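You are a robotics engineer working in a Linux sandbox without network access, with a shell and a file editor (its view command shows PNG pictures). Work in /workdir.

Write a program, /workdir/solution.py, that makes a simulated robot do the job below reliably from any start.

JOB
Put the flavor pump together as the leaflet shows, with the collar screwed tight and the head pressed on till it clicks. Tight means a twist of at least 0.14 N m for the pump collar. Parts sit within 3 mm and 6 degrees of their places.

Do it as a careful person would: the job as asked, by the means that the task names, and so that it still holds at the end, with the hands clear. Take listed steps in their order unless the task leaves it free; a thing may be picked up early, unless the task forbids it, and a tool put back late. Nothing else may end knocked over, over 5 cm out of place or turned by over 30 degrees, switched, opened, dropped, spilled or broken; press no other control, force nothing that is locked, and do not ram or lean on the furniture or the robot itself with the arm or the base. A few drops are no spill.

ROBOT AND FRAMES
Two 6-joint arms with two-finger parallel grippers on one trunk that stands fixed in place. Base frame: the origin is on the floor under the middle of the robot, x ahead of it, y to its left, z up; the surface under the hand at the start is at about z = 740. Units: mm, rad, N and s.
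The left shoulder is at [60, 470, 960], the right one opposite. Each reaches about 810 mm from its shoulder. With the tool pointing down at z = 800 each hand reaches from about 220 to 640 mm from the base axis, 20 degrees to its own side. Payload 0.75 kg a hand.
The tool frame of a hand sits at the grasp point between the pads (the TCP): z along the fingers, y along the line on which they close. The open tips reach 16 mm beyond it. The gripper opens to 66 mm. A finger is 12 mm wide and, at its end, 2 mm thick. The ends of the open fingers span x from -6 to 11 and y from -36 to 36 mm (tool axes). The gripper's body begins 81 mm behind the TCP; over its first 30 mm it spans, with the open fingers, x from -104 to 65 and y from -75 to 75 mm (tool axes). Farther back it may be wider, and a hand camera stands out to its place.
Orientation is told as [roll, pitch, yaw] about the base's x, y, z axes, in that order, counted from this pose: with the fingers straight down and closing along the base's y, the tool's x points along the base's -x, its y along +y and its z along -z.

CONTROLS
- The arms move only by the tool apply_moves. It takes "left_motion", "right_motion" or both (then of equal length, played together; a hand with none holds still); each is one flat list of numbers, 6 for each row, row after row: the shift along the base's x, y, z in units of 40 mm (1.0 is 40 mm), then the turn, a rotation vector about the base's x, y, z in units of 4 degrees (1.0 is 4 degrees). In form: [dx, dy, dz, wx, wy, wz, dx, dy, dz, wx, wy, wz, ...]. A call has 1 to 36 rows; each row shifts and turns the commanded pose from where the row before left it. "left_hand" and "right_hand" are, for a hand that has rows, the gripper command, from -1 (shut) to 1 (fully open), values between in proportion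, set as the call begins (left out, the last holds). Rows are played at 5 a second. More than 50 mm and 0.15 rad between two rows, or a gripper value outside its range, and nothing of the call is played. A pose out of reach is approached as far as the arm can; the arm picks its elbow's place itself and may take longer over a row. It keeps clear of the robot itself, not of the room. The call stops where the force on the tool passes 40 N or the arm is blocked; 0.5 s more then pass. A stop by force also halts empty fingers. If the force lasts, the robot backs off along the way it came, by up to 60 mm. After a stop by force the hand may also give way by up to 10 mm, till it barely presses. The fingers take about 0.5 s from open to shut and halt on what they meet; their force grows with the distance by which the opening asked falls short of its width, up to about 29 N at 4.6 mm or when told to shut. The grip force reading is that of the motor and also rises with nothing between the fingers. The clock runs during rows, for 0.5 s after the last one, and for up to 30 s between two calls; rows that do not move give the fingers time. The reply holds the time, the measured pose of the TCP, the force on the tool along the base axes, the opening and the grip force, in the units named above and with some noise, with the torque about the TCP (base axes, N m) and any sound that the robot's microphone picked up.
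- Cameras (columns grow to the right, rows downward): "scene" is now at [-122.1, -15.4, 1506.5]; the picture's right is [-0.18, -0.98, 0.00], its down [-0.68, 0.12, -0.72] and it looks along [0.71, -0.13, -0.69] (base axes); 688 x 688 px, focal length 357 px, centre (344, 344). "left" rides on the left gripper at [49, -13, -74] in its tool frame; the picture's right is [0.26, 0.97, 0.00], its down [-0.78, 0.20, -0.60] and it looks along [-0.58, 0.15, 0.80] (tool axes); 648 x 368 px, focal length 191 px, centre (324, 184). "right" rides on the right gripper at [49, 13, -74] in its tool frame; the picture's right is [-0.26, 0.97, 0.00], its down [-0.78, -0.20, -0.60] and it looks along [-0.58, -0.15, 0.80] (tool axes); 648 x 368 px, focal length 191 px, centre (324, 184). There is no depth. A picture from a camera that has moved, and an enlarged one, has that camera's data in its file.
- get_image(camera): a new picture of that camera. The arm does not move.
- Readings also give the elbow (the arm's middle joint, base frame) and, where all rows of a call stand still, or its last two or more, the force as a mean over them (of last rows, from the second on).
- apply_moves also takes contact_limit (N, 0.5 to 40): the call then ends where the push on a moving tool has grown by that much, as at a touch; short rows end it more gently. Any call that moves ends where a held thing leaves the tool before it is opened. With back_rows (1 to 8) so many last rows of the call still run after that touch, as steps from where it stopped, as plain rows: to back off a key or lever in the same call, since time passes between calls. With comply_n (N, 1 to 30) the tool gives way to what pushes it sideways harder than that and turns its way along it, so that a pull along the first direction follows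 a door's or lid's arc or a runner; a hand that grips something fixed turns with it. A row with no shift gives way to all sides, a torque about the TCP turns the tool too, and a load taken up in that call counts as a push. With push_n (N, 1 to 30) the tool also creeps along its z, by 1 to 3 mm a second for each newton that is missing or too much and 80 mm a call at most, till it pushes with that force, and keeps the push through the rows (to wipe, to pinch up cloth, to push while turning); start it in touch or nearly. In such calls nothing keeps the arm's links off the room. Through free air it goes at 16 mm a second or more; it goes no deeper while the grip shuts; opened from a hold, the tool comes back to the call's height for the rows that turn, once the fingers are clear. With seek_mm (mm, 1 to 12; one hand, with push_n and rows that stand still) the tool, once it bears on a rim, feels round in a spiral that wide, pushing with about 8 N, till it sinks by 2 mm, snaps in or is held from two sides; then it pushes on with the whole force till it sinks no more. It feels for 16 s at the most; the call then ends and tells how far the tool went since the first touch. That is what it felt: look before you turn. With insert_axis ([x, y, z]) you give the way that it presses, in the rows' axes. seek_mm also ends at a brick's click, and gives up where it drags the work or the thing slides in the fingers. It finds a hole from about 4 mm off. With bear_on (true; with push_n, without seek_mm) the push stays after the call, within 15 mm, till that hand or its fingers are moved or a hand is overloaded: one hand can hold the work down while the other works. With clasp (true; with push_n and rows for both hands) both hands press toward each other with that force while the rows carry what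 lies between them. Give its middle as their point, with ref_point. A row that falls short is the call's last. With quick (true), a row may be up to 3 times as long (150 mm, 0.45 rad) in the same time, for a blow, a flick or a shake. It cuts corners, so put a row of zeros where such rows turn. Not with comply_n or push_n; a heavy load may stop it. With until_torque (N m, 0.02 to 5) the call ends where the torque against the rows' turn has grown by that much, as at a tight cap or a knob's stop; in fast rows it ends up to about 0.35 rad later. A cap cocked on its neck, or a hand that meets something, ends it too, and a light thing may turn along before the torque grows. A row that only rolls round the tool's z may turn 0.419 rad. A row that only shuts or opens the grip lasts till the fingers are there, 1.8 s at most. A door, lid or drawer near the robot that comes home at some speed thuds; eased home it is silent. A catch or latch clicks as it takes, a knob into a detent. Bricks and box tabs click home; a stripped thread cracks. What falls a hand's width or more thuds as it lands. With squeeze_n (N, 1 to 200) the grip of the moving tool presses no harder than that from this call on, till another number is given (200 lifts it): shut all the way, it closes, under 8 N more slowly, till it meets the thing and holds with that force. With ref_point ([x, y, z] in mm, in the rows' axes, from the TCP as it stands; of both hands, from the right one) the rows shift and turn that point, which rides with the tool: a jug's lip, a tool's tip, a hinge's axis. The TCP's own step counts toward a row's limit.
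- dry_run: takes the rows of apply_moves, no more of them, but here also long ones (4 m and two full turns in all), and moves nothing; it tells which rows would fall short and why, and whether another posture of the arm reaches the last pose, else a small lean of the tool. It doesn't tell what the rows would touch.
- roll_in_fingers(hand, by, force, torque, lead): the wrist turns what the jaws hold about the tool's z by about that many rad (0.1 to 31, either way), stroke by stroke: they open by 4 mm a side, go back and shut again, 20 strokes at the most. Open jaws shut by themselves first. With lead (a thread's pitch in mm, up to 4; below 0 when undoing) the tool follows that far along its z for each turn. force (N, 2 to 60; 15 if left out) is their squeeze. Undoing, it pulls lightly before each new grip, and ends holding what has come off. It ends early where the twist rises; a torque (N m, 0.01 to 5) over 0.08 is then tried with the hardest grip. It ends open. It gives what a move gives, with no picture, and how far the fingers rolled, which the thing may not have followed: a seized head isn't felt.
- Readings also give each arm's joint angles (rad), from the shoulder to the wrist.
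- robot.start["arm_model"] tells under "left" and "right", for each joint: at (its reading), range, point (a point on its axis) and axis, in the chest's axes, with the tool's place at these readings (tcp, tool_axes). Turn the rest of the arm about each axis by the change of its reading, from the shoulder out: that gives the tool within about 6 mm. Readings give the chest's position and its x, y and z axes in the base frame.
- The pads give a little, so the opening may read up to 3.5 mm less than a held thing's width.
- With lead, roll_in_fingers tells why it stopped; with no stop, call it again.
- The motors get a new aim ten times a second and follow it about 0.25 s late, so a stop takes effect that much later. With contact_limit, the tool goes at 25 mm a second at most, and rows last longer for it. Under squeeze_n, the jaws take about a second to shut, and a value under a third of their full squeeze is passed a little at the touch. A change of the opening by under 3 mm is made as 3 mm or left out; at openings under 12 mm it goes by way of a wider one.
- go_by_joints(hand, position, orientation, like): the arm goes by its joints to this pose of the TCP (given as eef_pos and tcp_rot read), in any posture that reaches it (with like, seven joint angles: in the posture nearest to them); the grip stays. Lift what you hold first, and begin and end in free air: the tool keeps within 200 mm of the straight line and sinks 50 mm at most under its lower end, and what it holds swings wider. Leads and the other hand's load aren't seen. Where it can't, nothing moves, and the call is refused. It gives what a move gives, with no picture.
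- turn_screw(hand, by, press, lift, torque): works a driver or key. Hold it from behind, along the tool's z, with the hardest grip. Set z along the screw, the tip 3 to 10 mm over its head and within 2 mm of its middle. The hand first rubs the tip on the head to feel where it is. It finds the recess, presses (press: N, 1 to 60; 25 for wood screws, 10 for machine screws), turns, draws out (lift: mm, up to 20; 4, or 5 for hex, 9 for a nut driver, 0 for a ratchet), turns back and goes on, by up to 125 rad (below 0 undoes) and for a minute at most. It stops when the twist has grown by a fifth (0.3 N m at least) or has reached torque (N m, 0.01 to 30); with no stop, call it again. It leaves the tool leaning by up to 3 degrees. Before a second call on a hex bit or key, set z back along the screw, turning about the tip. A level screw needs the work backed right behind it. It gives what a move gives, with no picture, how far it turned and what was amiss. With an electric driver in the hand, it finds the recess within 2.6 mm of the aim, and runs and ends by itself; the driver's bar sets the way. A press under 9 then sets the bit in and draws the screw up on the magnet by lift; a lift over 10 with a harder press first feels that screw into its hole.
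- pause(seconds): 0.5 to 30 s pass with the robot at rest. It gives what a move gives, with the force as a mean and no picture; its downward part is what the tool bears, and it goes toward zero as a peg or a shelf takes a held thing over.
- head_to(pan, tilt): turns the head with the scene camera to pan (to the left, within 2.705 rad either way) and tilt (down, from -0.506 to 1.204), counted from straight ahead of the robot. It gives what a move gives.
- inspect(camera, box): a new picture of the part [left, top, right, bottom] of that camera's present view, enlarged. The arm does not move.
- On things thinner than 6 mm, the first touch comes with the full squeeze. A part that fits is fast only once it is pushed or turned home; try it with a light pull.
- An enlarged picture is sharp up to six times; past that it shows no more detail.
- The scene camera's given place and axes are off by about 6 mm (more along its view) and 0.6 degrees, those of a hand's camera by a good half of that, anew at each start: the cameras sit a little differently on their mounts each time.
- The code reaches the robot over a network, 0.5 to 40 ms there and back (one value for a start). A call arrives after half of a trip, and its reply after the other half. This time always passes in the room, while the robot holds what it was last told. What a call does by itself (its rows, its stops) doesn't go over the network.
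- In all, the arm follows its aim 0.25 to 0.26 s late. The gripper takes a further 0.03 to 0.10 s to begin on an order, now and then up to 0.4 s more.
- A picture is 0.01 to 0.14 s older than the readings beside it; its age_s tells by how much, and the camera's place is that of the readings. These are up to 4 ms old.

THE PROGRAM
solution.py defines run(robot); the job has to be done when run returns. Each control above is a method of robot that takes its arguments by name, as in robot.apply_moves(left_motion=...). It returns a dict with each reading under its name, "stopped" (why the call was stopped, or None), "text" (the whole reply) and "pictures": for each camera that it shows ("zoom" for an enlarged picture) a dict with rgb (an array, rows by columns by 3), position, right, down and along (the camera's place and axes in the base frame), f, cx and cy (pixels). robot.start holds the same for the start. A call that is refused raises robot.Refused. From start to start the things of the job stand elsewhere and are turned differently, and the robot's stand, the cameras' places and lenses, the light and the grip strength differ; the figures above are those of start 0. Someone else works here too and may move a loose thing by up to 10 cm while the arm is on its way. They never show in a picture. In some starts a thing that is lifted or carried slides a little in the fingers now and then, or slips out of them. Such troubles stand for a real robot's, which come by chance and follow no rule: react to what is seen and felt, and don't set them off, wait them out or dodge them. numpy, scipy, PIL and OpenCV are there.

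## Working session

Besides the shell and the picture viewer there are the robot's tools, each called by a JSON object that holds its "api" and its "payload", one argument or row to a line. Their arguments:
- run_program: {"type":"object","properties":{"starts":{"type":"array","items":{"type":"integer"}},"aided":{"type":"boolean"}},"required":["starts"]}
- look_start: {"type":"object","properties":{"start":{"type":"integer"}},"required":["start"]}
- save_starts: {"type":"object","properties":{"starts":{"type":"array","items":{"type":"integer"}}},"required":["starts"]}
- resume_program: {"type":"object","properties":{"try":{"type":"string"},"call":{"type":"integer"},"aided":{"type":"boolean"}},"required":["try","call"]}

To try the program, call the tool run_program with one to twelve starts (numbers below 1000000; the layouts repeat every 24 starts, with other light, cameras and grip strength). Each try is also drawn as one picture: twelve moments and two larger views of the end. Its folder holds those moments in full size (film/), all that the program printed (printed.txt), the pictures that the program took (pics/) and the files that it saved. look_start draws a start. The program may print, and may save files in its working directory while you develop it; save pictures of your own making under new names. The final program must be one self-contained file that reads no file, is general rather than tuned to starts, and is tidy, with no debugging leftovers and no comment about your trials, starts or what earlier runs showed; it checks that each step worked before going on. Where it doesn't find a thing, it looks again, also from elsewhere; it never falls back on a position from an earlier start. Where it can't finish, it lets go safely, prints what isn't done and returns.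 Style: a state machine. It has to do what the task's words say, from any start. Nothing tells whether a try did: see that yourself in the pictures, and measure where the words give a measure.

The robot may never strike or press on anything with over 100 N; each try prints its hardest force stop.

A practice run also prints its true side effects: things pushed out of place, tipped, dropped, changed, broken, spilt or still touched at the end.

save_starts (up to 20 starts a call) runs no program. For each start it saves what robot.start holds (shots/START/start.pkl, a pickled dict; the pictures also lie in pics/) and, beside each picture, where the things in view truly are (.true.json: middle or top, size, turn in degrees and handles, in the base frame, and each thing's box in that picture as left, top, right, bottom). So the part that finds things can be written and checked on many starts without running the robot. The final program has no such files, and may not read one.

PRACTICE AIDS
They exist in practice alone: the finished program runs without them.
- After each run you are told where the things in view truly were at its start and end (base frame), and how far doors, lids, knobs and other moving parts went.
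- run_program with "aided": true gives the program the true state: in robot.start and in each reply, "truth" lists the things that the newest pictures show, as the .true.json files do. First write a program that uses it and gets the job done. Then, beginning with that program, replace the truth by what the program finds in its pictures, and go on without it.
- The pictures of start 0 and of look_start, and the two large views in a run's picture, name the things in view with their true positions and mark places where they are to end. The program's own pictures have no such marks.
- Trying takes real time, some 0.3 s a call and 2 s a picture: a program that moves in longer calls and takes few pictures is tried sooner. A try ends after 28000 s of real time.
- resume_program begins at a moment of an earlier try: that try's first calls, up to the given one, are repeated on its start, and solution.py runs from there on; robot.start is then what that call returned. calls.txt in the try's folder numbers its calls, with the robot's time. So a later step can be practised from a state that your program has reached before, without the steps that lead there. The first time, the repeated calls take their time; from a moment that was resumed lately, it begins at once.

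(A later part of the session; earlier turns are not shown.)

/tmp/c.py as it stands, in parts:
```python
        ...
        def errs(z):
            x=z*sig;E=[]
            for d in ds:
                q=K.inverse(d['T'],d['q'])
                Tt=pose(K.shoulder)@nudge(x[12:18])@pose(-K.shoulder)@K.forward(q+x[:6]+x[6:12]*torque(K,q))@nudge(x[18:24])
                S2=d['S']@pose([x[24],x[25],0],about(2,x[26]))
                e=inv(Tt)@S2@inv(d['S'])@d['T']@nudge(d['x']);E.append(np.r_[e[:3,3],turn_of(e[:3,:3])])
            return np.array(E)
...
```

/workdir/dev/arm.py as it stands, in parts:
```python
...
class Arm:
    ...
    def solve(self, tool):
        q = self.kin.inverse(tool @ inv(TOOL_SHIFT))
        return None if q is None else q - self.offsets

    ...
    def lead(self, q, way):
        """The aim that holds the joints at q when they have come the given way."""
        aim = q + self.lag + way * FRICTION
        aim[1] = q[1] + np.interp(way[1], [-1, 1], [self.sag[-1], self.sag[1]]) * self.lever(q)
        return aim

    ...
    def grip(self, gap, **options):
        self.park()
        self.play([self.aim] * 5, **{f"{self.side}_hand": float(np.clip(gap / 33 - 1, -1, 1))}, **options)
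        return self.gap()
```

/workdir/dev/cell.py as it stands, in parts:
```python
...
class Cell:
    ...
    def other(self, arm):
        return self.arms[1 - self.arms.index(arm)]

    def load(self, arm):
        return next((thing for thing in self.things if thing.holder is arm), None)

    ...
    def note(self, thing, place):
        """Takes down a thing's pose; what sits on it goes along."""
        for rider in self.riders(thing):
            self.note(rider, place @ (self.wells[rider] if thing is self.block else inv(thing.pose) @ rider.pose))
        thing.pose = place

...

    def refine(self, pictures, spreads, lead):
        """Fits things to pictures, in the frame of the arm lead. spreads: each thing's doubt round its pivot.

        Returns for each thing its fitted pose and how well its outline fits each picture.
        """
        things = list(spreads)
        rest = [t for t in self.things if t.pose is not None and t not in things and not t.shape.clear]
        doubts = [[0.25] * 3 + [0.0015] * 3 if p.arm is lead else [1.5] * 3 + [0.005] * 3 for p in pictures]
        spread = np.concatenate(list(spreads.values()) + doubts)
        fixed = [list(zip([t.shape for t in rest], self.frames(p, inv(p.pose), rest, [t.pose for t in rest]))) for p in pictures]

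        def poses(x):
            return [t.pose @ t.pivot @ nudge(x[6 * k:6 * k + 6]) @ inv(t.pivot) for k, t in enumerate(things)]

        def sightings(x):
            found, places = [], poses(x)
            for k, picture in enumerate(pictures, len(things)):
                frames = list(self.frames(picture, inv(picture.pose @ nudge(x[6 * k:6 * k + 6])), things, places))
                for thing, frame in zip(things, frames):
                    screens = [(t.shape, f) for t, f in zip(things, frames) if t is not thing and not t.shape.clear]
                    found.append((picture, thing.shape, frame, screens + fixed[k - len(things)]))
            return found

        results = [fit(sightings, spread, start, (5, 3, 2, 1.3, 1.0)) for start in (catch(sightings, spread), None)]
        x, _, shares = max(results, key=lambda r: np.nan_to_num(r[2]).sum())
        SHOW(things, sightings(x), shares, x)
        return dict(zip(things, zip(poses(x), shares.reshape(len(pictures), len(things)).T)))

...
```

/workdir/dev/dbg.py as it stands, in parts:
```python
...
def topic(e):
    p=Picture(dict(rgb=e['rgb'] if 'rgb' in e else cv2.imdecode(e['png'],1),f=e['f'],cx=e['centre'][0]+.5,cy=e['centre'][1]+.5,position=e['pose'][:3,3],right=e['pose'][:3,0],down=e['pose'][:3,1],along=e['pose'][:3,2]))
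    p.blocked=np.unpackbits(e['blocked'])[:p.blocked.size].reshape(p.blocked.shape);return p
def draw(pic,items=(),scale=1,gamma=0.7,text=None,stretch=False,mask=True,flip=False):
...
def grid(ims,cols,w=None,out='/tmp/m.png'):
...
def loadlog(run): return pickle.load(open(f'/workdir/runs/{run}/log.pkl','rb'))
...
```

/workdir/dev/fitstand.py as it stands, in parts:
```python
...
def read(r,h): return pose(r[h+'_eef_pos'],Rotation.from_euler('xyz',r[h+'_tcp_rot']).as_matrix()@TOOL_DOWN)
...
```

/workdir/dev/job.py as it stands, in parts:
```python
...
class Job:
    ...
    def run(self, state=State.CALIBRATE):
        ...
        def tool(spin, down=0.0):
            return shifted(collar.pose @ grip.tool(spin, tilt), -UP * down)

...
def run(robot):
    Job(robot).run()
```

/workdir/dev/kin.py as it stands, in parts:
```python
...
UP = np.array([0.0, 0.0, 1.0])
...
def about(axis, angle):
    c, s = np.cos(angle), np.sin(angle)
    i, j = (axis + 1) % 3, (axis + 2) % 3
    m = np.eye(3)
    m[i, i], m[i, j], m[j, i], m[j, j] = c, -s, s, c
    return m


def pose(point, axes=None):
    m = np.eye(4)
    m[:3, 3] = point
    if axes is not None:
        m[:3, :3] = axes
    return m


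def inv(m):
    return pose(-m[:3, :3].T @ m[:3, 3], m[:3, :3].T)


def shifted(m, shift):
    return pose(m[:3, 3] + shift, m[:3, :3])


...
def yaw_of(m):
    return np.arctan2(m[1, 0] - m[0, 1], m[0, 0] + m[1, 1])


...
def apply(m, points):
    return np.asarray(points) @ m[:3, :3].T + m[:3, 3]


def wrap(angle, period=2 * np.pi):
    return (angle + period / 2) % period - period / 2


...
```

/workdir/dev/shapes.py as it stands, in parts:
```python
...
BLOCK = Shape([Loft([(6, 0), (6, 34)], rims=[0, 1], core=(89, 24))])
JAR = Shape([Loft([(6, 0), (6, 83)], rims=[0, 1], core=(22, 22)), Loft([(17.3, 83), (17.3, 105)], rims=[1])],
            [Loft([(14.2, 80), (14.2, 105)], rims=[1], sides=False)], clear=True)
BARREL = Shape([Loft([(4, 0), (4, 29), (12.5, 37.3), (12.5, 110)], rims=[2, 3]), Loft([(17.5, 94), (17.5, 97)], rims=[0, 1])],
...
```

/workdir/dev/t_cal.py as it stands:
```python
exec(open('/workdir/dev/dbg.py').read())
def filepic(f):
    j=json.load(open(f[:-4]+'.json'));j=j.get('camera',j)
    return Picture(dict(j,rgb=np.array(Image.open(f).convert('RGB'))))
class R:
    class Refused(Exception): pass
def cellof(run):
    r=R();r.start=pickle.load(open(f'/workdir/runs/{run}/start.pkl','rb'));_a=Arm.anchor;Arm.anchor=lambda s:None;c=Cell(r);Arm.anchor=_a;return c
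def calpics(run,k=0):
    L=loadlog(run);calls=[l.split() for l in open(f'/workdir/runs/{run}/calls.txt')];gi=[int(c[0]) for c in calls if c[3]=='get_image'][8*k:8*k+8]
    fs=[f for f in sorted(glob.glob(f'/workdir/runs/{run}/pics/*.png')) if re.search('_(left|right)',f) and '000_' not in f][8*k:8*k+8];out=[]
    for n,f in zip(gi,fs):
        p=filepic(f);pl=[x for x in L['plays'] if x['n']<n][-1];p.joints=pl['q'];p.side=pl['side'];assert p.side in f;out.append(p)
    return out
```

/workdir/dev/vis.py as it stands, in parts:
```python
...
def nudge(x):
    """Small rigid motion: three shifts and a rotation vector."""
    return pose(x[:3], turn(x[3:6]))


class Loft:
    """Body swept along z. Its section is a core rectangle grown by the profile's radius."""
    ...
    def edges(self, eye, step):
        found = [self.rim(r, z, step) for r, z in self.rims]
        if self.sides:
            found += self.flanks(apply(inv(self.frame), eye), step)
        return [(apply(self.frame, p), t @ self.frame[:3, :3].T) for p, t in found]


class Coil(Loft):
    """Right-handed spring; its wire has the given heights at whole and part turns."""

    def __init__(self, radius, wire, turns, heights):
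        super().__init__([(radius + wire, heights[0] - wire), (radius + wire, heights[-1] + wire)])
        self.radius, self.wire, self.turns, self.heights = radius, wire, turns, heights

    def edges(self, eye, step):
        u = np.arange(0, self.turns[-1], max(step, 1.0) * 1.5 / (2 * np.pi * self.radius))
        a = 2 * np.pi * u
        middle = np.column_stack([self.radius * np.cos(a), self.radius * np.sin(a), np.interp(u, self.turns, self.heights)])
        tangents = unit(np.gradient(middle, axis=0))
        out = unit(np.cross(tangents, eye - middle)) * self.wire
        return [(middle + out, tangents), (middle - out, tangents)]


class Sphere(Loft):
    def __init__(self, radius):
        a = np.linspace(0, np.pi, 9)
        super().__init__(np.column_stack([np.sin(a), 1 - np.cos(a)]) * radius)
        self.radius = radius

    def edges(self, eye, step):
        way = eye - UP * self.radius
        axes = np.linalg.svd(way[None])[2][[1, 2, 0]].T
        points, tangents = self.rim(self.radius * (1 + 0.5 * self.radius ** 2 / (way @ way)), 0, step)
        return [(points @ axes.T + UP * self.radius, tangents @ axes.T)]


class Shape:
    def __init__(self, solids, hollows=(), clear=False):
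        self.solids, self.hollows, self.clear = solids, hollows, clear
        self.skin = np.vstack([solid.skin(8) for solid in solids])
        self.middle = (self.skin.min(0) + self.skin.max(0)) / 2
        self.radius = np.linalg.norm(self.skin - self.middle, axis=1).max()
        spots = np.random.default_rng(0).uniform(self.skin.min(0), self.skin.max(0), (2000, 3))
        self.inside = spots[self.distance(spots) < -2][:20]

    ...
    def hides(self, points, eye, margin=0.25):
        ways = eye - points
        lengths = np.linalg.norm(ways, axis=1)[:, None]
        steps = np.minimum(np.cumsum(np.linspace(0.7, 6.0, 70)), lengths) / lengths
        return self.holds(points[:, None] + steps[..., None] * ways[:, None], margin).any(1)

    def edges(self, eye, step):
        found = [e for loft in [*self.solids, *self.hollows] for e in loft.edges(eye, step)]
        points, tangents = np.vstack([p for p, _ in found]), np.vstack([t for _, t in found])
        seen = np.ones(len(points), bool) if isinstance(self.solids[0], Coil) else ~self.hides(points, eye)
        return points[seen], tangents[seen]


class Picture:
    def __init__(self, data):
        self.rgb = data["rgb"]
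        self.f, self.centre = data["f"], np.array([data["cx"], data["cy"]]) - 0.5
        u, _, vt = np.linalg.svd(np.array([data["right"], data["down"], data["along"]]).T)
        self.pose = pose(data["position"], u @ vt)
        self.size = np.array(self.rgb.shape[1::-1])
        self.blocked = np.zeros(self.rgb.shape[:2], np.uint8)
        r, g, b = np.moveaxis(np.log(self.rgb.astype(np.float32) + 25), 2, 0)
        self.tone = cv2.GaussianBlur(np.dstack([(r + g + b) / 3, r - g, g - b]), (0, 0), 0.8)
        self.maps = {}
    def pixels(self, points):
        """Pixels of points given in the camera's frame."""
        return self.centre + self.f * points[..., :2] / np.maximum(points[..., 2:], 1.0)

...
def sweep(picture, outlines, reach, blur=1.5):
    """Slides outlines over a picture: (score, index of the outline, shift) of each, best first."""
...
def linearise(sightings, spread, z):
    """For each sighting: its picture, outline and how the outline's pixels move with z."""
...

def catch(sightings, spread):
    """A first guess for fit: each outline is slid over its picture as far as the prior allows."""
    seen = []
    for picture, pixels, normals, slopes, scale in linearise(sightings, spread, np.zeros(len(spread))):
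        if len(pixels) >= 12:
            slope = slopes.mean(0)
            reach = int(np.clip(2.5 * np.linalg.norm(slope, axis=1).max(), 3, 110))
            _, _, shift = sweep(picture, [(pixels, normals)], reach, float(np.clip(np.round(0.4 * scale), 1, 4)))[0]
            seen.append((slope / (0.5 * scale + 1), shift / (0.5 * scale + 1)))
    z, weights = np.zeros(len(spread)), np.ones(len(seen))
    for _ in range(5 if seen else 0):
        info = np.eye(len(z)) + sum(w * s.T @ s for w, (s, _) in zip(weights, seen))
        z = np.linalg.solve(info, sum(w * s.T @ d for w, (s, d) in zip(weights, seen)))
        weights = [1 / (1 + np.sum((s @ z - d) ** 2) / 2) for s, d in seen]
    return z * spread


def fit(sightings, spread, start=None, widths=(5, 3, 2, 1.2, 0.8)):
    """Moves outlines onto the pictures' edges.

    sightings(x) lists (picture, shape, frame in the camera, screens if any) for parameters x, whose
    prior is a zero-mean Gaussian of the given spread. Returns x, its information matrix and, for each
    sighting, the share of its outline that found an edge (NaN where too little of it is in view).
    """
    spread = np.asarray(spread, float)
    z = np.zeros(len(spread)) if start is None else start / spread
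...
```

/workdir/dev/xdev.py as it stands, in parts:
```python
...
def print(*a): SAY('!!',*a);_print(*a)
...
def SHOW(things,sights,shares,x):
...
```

```bash
cd /workdir/dev; cp -r /workdir/dev /workdir/dev_c4; cat > t_hand.py <<'E'
exec(open('/workdir/dev/t_cal.py').read())
def cases(run,which=0):
    """(cell, part, target, pictures) for the first alignment of each part"""
    L=loadlog(run)['log'];cks={int(os.path.basename(f)[:-4]):f for f in glob.glob(f'/workdir/runs/{run}/ck/*.pkl')};done=set()
    E=[e for e in L if e['tag'].startswith('insert')]
    for name in dict.fromkeys(e['things'][0] for e in E):
        es=[e for e in E if e['things'][0]==name][2*which:2*which+2]
        if len(es)<2 or es[0]['call']!=es[1]['call']: continue
        ck=pickle.load(open(cks[max(k for k in cks if k<=es[0]['call'])],'rb'));c=cellof(run);at=lambda l,i:None if i is None else l[i]
        for a,m in zip(c.arms,ck['mounts']): c.cameras[a].mount=m
        for t,(p,h,b,g) in zip(c.things,ck['things']): t.pose,t.holder,t.base,t.grip=p,at(c.arms,h),at(c.things,b),at(t.grips,min(g or 0,len(t.grips)-1) if t.grips else None)
        part,target=[next(t for t in c.things if t.name==n) for n in es[0]['things']];arm=part.holder
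        pics=[topic(e) for e in es];pics[0].arm,pics[1].arm=arm,c.other(arm)
        tools={p.arm:p.pose@inv(c.cameras[p.arm].mount) for p in pics}
        for p in pics: p.tools=tools
        part.pose=c.cameras[arm].mount@es[0]['frames'][0];c.note(target,pics[0].pose@es[0]['frames'][1])
        spot={'stand':[0,42.5 if name=='jar' else -34.7,30],'jar':[0,0,105],'barrel':[0,0,110],'plunger':[0,0,74]}[target.name];target.pivot=pose(spot)
        part.pivot=pose(UP*part.grip.height,about(2,np.arctan2(-part.pose[1,0],part.pose[1,1])))
        yield c,part,target,pics
E
python3 - <<'E'
exec(open('/workdir/dev/t_hand.py').read())
# jar shoulder and lining from pairs of close pictures
def build(v):
    s=Shape([Loft([(v['r'],0),(v['r'],v['h']),(v['r']-v['c'],v['h']+v['d'])],rims=[0],core=(28-v['r'],)*2),Loft([(v['n'],v['nz']),(v['n'],105)],rims=[1])],[Loft([(14.2,80),(14.2,105)],rims=[1],sides=False)],clear=True)
    return s,F0@nudge(np.array([v[k] for k in 'xyzabg']))
ims=[]
for s in (29,32,33,34):
    c,part,target,pics=next(cases(f'026_start{s}',1));F0=pics[0].tools[part.holder]@part.pose
    im=draw(pics[0],[(JAR,inv(pics[0].pose)@F0)],2.4,1.0,stretch=35,mask=False);px=pics[0].pixels(apply(inv(pics[0].pose)@F0,UP*82))*2.4
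    x,y=int(np.clip(px[0],330,im.shape[1]-330)),int(np.clip(px[1],200,im.shape[0]-200));ims.append(im[y-200:y+200,x-330:x+330][::-1,::-1])
grid(ims,2)
E
```

```text
(no output)
```

View /tmp/m.png

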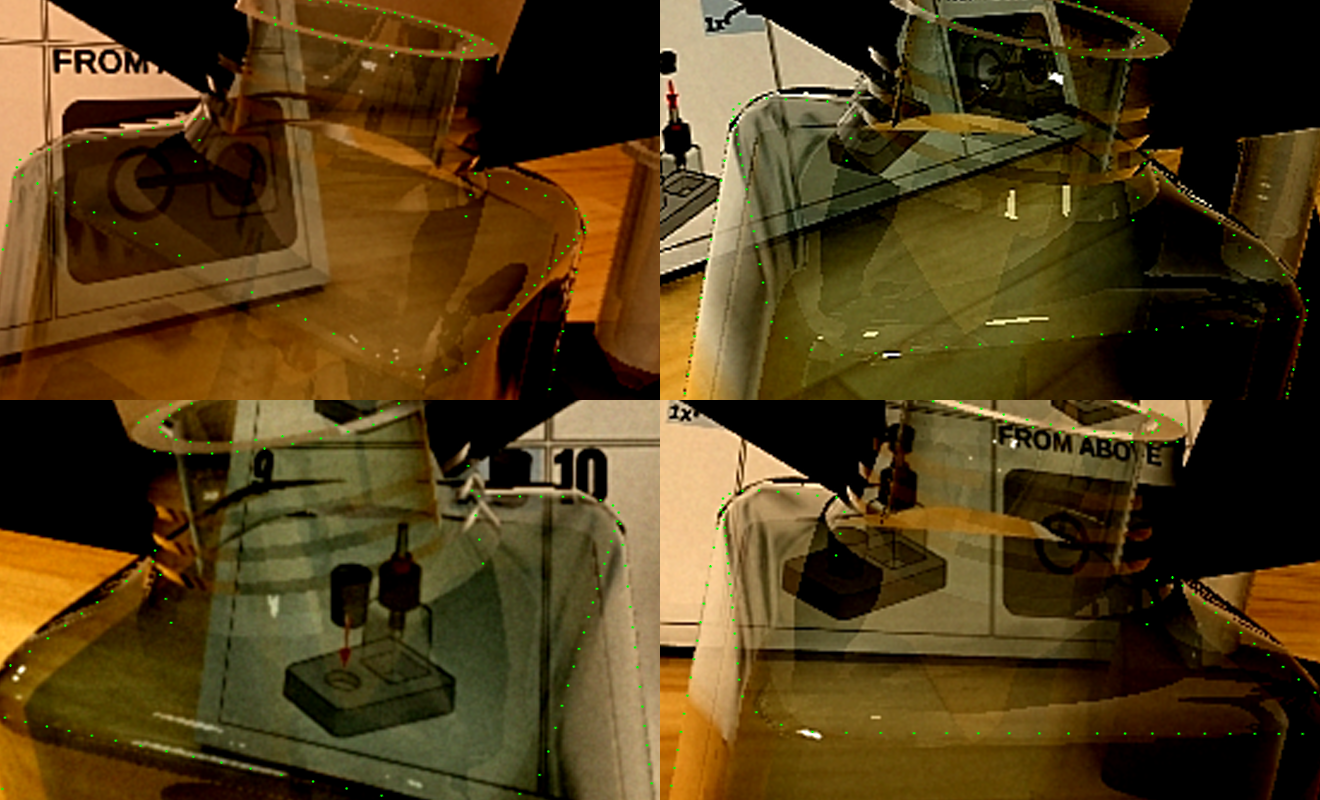

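```bash
cd /workdir/dev; python3 - <<'E'
import re
def sub(f,a,b,n=1):
    s=open(f).read();assert s.count(a)>=1,(f,a);assert n is None or s.count(a)==n,(f,a,s.count(a));open(f,'w').write(s.replace(a,b))
open('ed.py','w').write('''def sub(f,a,b,n=1):
    f='/workdir/dev/'+f;s=open(f).read();assert s.count(a)==n,(f,a,s.count(a));open(f,'w').write(s.replace(a,b))
def swap(f,first,until,new):
    """replace from the text first up to (not including) the text until"""
    f='/workdir/dev/'+f;s=open(f).read();assert s.count(first)==1,(f,first,s.count(first));i=s.index(first);j=len(s) if until is None else s.index(until,i+1);open(f,'w').write(s[:i]+new+s[j:])
''')
exec(open('ed.py').read())
swap('vis.py','class Coil(Loft):','class Sphere','')
sub('vis.py','''    def __init__(self, solids, hollows=(), clear=False):
        self.solids, self.hollows, self.clear = solids, hollows, clear
''','''    """Solids less hollows. A clear shape hides nothing else, and its linings show through it."""

    def __init__(self, solids, hollows=(), clear=False, linings=()):
        self.solids, self.hollows, self.clear, self.linings = solids, hollows, clear, linings
''')
swap('vis.py','''        seen = np.ones(len(points), bool) if''','\n\nclass Picture','''        seen = ~self.hides(points, eye)
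        found = [(points[seen], tangents[seen]), *(e for loft in self.linings for e in loft.edges(eye, step))]
        return np.vstack([p for p, _ in found]), np.vstack([t for _, t in found])
''')
sub('shapes.py','''JAR = Shape([Loft([(6, 0), (6, 83)], rims=[0, 1], core=(22, 22)), Loft([(17.3, 83), (17.3, 105)], rims=[1])],
            [Loft([(14.2, 80), (14.2, 105)], rims=[1], sides=False)], clear=True)''','''JAR = Shape([Loft([(6, 0), (6, 81), (5, 84)], rims=[0, 2], core=(22, 22)), Loft([(17.3, 84), (17.3, 105)], rims=[1])],
            [Loft([(14.2, 80), (14.2, 105)], rims=[1], sides=False)], True, [Loft([(2.1, 8), (2.1, 76)], core=(22, 22))])''')
swap('vis.py','def catch(','def fit(','''def catch(sightings, spread, start):
    """A better start for fit: each outline is slid over its picture as far as the prior allows."""
    seen = []
    for picture, pixels, normals, slopes, scale in linearise(sightings, spread, start / spread):
        if len(pixels) >= 12:
            slope = slopes.mean(0)
            reach = int(np.clip(2.5 * np.linalg.norm(slope, axis=1).max(), 3, 110))
            _, _, shift = sweep(picture, [(pixels, normals)], reach, float(np.clip(np.round(0.4 * scale), 1, 4)))[0]
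            seen.append((slope / (0.5 * scale + 1), shift / (0.5 * scale + 1)))
    z, weights = np.zeros(len(spread)), np.ones(len(seen))
    for _ in range(5 if seen else 0):
        info = np.eye(len(z)) + sum(w * s.T @ s for w, (s, _) in zip(weights, seen))
        z = np.linalg.solve(info, sum(w * s.T @ d for w, (s, d) in zip(weights, seen)))
        weights = [1 / (1 + np.sum((s @ z - d) ** 2) / 2) for s, d in seen]
    return start + z * spread


''')
sub('cell.py','''    def refine(self, pictures, spreads, lead):
        """Fits things to pictures, in the frame of the arm lead. spreads: each thing's doubt round its pivot.

        Returns''','''    def refine(self, pictures, spreads, lead, guesses=()):
        """Fits things to pictures, in the frame of the arm lead. spreads: each thing's doubt round its pivot.

        guesses: further places to start the first thing from. Returns''')
swap('cell.py','''        results = [fit(sightings, spread, start, (5, 3''','        SHOW(things','''        def merit(result):
            return np.nan_to_num(result[2]).sum() - 0.002 * np.sum((result[0] / spread) ** 2)

        starts = [np.pad(guess, (0, len(spread) - 6)) for guess in [np.zeros(6), *guesses]]
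        starts = starts[:1] + [catch(sightings, spread, start) for start in starts]
        x, _, shares = max((fit(sightings, spread, start, (5, 3, 2, 1.3, 1.0)) for start in starts), key=merit)
''')
E
cat > t_hand2.py <<'E'
exec(open('/workdir/dev/t_hand.py').read())
from multiprocessing import Pool
def trial(run):
    rng=np.random.default_rng(1);out=[]
    for c,part,target,pics in cases(run):
        if ONLY and part.name not in ONLY: continue
        P0,T0=part.pose.copy(),target.pose.copy();tool=pics[0].tools[part.holder];tipz=31*(part is c.collar)
        def go():
            f=c.refine(pics,{part:SP,target:[4,4,3,.01,.01,.04]},part.holder,GUESSES(part))
            rel=inv(f[target][0]@target.pivot)@tool@f[part][0];return rel,f[part][1]
        ref,sh=go();errs=[];t0=time.time()
        for k in range(4):
            d=np.array([rng.normal(0,2),0,rng.uniform(0,12) if k>1 and part is not c.ball else rng.normal(0,1.5),0,rng.normal(0,.1 if k>1 else .03),rng.normal(0,.04)])
            part.pose=P0@part.pivot@nudge(d)@inv(part.pivot);c.note(target,shifted(T0,rng.normal(0,2,3)))
            rel,s=go();e=apply(rel,UP*tipz)-apply(ref,UP*tipz)
            errs.append('%.1f/%.0f%s'%(np.hypot(*e[:2]),abs(e[2]),'/%.0f°'%np.degrees(abs(yaw_of(rel@inv(ref)))) if part.symmetry else ''))
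        out.append(f"{run[-2:]} {part.name[-7:]:8s}{sh} {apply(ref,UP*tipz)[:2]} {np.degrees(wrap(yaw_of(ref),np.pi/2)) if part.symmetry else 0:.1f} | {' '.join(errs)} {(time.time()-t0)/4:.1f}s")
    return out
E
python3 - <<'E'
exec(open('/workdir/dev/t_hand2.py').read())
ONLY=['jar'];SP=[4,.5,6,.012,.12,.05]
GUESSES=lambda p:[[0,0,z,0,b,g] for z,b,g in [(-7,0,0),(-14,0,0),(0,.15,0),(0,-.15,0),(-9,.15,0),(-9,-.15,0)]+([(0,0,.07),(0,0,-.07)] if p.symmetry else [])]
with Pool(2) as p:
    for o in p.imap(trial,['025_start1','025_start2']+[f'026_start{s}' for s in (24,29,30,32,33,34,36)]): print('\n'.join(o))
E
```

```text
t1 jar     [0.57 0.61] [-1.83 -2.31] 0.2 | 0.1/0/0° 0.0/0/0° 0.0/0/0° 4.3/2/5° 1.5s
t2 jar     [0.53 0.67] [ 5.02 -1.48] -1.5 | 0.1/0/0° 0.1/0/0° 0.0/0/0° 0.1/0/0° 1.7s
24 jar     [0.44 0.59] [-0.28 -2.33] -2.0 | 0.1/0/1° 0.0/0/0° 0.1/0/0° 0.4/0/2° 1.5s
29 jar     [0.45 0.68] [-3.79 -1.53] 1.1 | 0.0/0/0° 0.0/0/0° 0.0/0/0° 0.1/0/0° 1.6s
30 jar     [0.5  0.52] [-4.33  0.23] -2.5 | 0.1/0/0° 0.0/0/0° 0.2/1/0° 0.3/1/1° 1.6s
32 jar     [0.45 0.56] [-1.52 -3.47] 3.0 | 0.1/0/0° 0.0/0/0° 0.0/0/0° 0.0/0/0° 1.5s
33 jar     [0.4  0.51] [ 4.88 -1.04] 1.9 | 0.1/0/0° 0.0/0/0° 0.2/0/0° 0.1/0/0° 1.5s
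34 jar     [0.47 0.56] [-2.16 -2.32] -0.4 | 0.1/0/0° 0.1/0/0° 0.0/0/0° 0.1/0/0° 1.5s
36 jar     [0.36 0.59] [ 0.49 -4.57] 0.6 | 0.1/0/0° 0.0/0/0° 0.1/0/0° 0.1/0/0° 1.6s
```

```bash
cd /workdir/dev; time python3 - <<'E'
exec(open('/workdir/dev/t_hand2.py').read())
ONLY=['barrel','spring','plunger','collar','dose ring','cup','head','ball'];SP=[4,.5,6,.012,.12,.05]
GUESSES=lambda p:[[0,0,z,0,b,g] for z,b,g in [(-7,0,0),(-14,0,0),(0,.15,0),(0,-.15,0),(-9,.15,0),(-9,-.15,0)]+([(0,0,.07),(0,0,-.07)] if p.symmetry else [])]
with Pool(2) as p:
    o=sum(p.map(trial,['025_start1']+[f'026_start{s}' for s in (29,30,33,34,37)]),[])
print('\n'.join(sorted(o,key=lambda l:l[3:8])))
E
```

```text
t1 ball    [0.76  nan] [-0.42  1.19] 0.0 | 1.5/1 0.9/0 1.3/1 1.1/0 0.7s
29 ball    [0.65  nan] [-1.85 -0.32] 0.0 | 0.3/0 0.3/0 0.2/0 0.4/0 0.8s
30 ball    [0.56 0.76] [0.08 0.87] 0.0 | 0.4/0 1.9/1 0.1/0 0.5/0 0.6s
33 ball    [0.75 0.07] [-2.26 -0.  ] 0.0 | 0.3/0 0.6/0 0.0/0 2.7/1 0.7s
34 ball    [0.46  nan] [-1.18 -2.02] 0.0 | 3.4/3 0.6/0 0.4/0 5.0/3 0.7s
37 ball    [0.76 0.13] [-0.47 -1.87] 0.0 | 0.3/0 1.7/1 0.1/0 2.1/1 0.7s
t1 barrel  [0.56 0.69] [-2.48 -0.38] 0.0 | 1.4/1 2.2/1 0.1/0 0.2/0 1.1s
29 barrel  [0.65 0.74] [-0.86 -2.59] 0.0 | 0.0/0 0.1/0 0.0/0 0.1/0 1.2s
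30 barrel  [0.54 0.75] [-4.07 -0.29] 0.0 | 0.1/0 0.1/0 0.1/0 0.2/0 1.1s
33 barrel  [0.56 0.58] [ 2.   -1.29] 0.0 | 0.2/0 1.5/1 0.1/0 0.3/0 1.0s
34 barrel  [0.55 0.63] [ 0.09 -5.65] 0.0 | 0.2/0 0.1/0 2.8/0 3.3/0 1.1s
37 barrel  [0.59 0.72] [ 1.5  -2.81] 0.0 | 0.1/0 0.1/0 0.1/0 0.0/0 1.1s
t1 collar  [0.81 0.85] [ 3.53 -0.83] 0.0 | 0.0/0 0.0/0 0.0/0 0.0/0 0.7s
29 collar  [0.78 0.87] [1.2  0.77] 0.0 | 0.0/0 0.0/0 0.0/0 0.0/0 0.8s
30 collar  [0.83 0.64] [0.6  1.45] 0.0 | 0.0/0 0.1/0 0.0/0 0.0/0 0.7s
33 collar  [0.86 0.59] [-0.25  1.03] 0.0 | 0.1/0 0.2/2 0.2/2 0.2/2 0.7s
34 collar  [0.81 0.87] [0.08 1.08] 0.0 | 0.0/0 0.1/0 0.0/0 0.0/0 0.7s
37 collar  [0.76 0.89] [-1.49 -0.72] 0.0 | 0.0/0 0.1/0 0.0/0 0.0/0 0.6s
t1 cup     [0.64 0.77] [1.39 1.12] 0.0 | 0.0/0 0.0/0 0.0/0 0.0/0 1.3s
29 cup     [0.76 0.68] [ 0.29 -1.38] 0.0 | 0.0/0 0.0/0 0.0/0 0.0/0 1.3s
30 cup     [0.67 0.71] [1.93 2.12] 0.0 | 0.0/0 0.0/0 0.0/0 0.1/0 1.3s
33 cup     [0.7  0.65] [ 0.34 -0.4 ] 0.0 | 0.0/0 0.0/0 0.0/0 0.0/0 1.3s
34 cup     [0.63 0.78] [-0.24  2.31] 0.0 | 0.0/0 0.0/0 0.0/0 0.0/0 1.3s
37 cup     [0.69 0.68] [-6.44 -2.62] 0.0 | 0.0/0 0.0/0 0.0/0 0.9/0 1.3s
t1 head    [0.82 0.77] [ 3.17 -0.82] -0.1 | 0.1/0/0° 0.0/0/0° 0.0/0/0° 0.0/0/0° 1.2s
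29 head    [0.75 0.83] [-1.21  0.33] 0.1 | 0.0/0/0° 0.0/0/0° 0.0/0/0° 0.0/0/0° 1.1s
30 head    [0.77 0.8 ] [-0.05 -2.21] 0.5 | 0.1/0/0° 0.0/0/0° 0.0/0/0° 0.0/0/0° 1.2s
33 head    [0.64 0.74] [ 2.05 -0.48] -1.0 | 5.8/3/0° 0.1/0/0° 0.3/0/0° 0.0/0/0° 1.0s
34 head    [0.86 0.8 ] [2.8  1.81] -0.8 | 0.1/0/0° 0.0/0/0° 0.0/0/0° 0.0/0/0° 1.2s
t1 plunger [0.71 0.62] [2.76 4.04] 0.0 | 0.0/0 0.0/0 0.0/0 0.0/0 0.9s
29 plunger [0.71 0.64] [-0.42 -3.08] 0.0 | 0.0/0 0.0/0 0.0/0 0.0/0 0.9s
30 plunger [0.61 0.7 ] [-3.52 -1.21] 0.0 | 0.0/0 0.0/0 0.0/0 0.0/0 0.9s
33 plunger [0.64 0.6 ] [ 2.64 -2.09] 0.0 | 0.0/0 0.0/0 0.1/0 0.0/0 0.8s
34 plunger [0.73 0.59] [-1.36 -2.72] 0.0 | 0.0/0 0.0/0 0.0/0 0.0/0 1.0s
37 plunger [0.66 0.61] [ 0.68 -0.96] 0.0 | 0.0/0 0.0/0 0.0/0 0.0/0 0.9s
t1 se ring [0.81 0.89] [ 0.36 -4.01] 0.0 | 0.0/0 0.0/0 0.0/0 0.0/0 0.7s
29 se ring [0.79 0.88] [ 0.79 -3.96] 0.0 | 0.0/0 0.0/0 0.0/0 0.0/0 0.7s
30 se ring [0.73 0.91] [0.04 0.34] 0.0 | 0.0/0 0.0/0 0.0/0 0.0/0 0.7s
33 se ring [0.72 0.84] [ 1.16 -3.85] 0.0 | 0.0/0 0.0/0 0.0/0 0.0/0 0.7s
34 se ring [0.79 0.83] [ 0.05 -3.75] 0.0 | 0.0/0 0.0/0 0.1/0 0.0/0 0.7s
37 se ring [0.73 0.84] [ 2.14 -2.4 ] 0.0 | 0.0/0 0.0/0 0.0/0 0.0/0 0.6s
t1 spring  [0.48 0.49] [ 2.67 -0.78] 0.0 | 0.0/0 0.0/0 0.2/1 0.2/2 0.8s
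29 spring  [0.37 0.46] [-0.8  -2.76] 0.0 | 0.0/0 0.1/0 0.1/0 0.2/0 0.8s
30 spring  [0.42 0.42] [-1.27 -6.61] 0.0 | 0.0/0 0.6/4 1.0/13 1.1/13 0.8s
33 spring  [0.39 0.53] [ 2.94 -2.07] 0.0 | 0.0/0 0.0/0 0.3/1 0.6/9 0.7s
34 spring  [0.42 0.43] [ 1.63 -4.68] 0.0 | 0.3/0 0.3/0 0.4/0 0.4/1 0.8s
37 spring  [0.48 0.3 ] [ 3.4  -3.26] 0.0 | 1.5/1 0.0/0 1.4/0 0.1/0 0.8s
real	1m51.964s
user	3m35.189s
sys	0m0.849s
```

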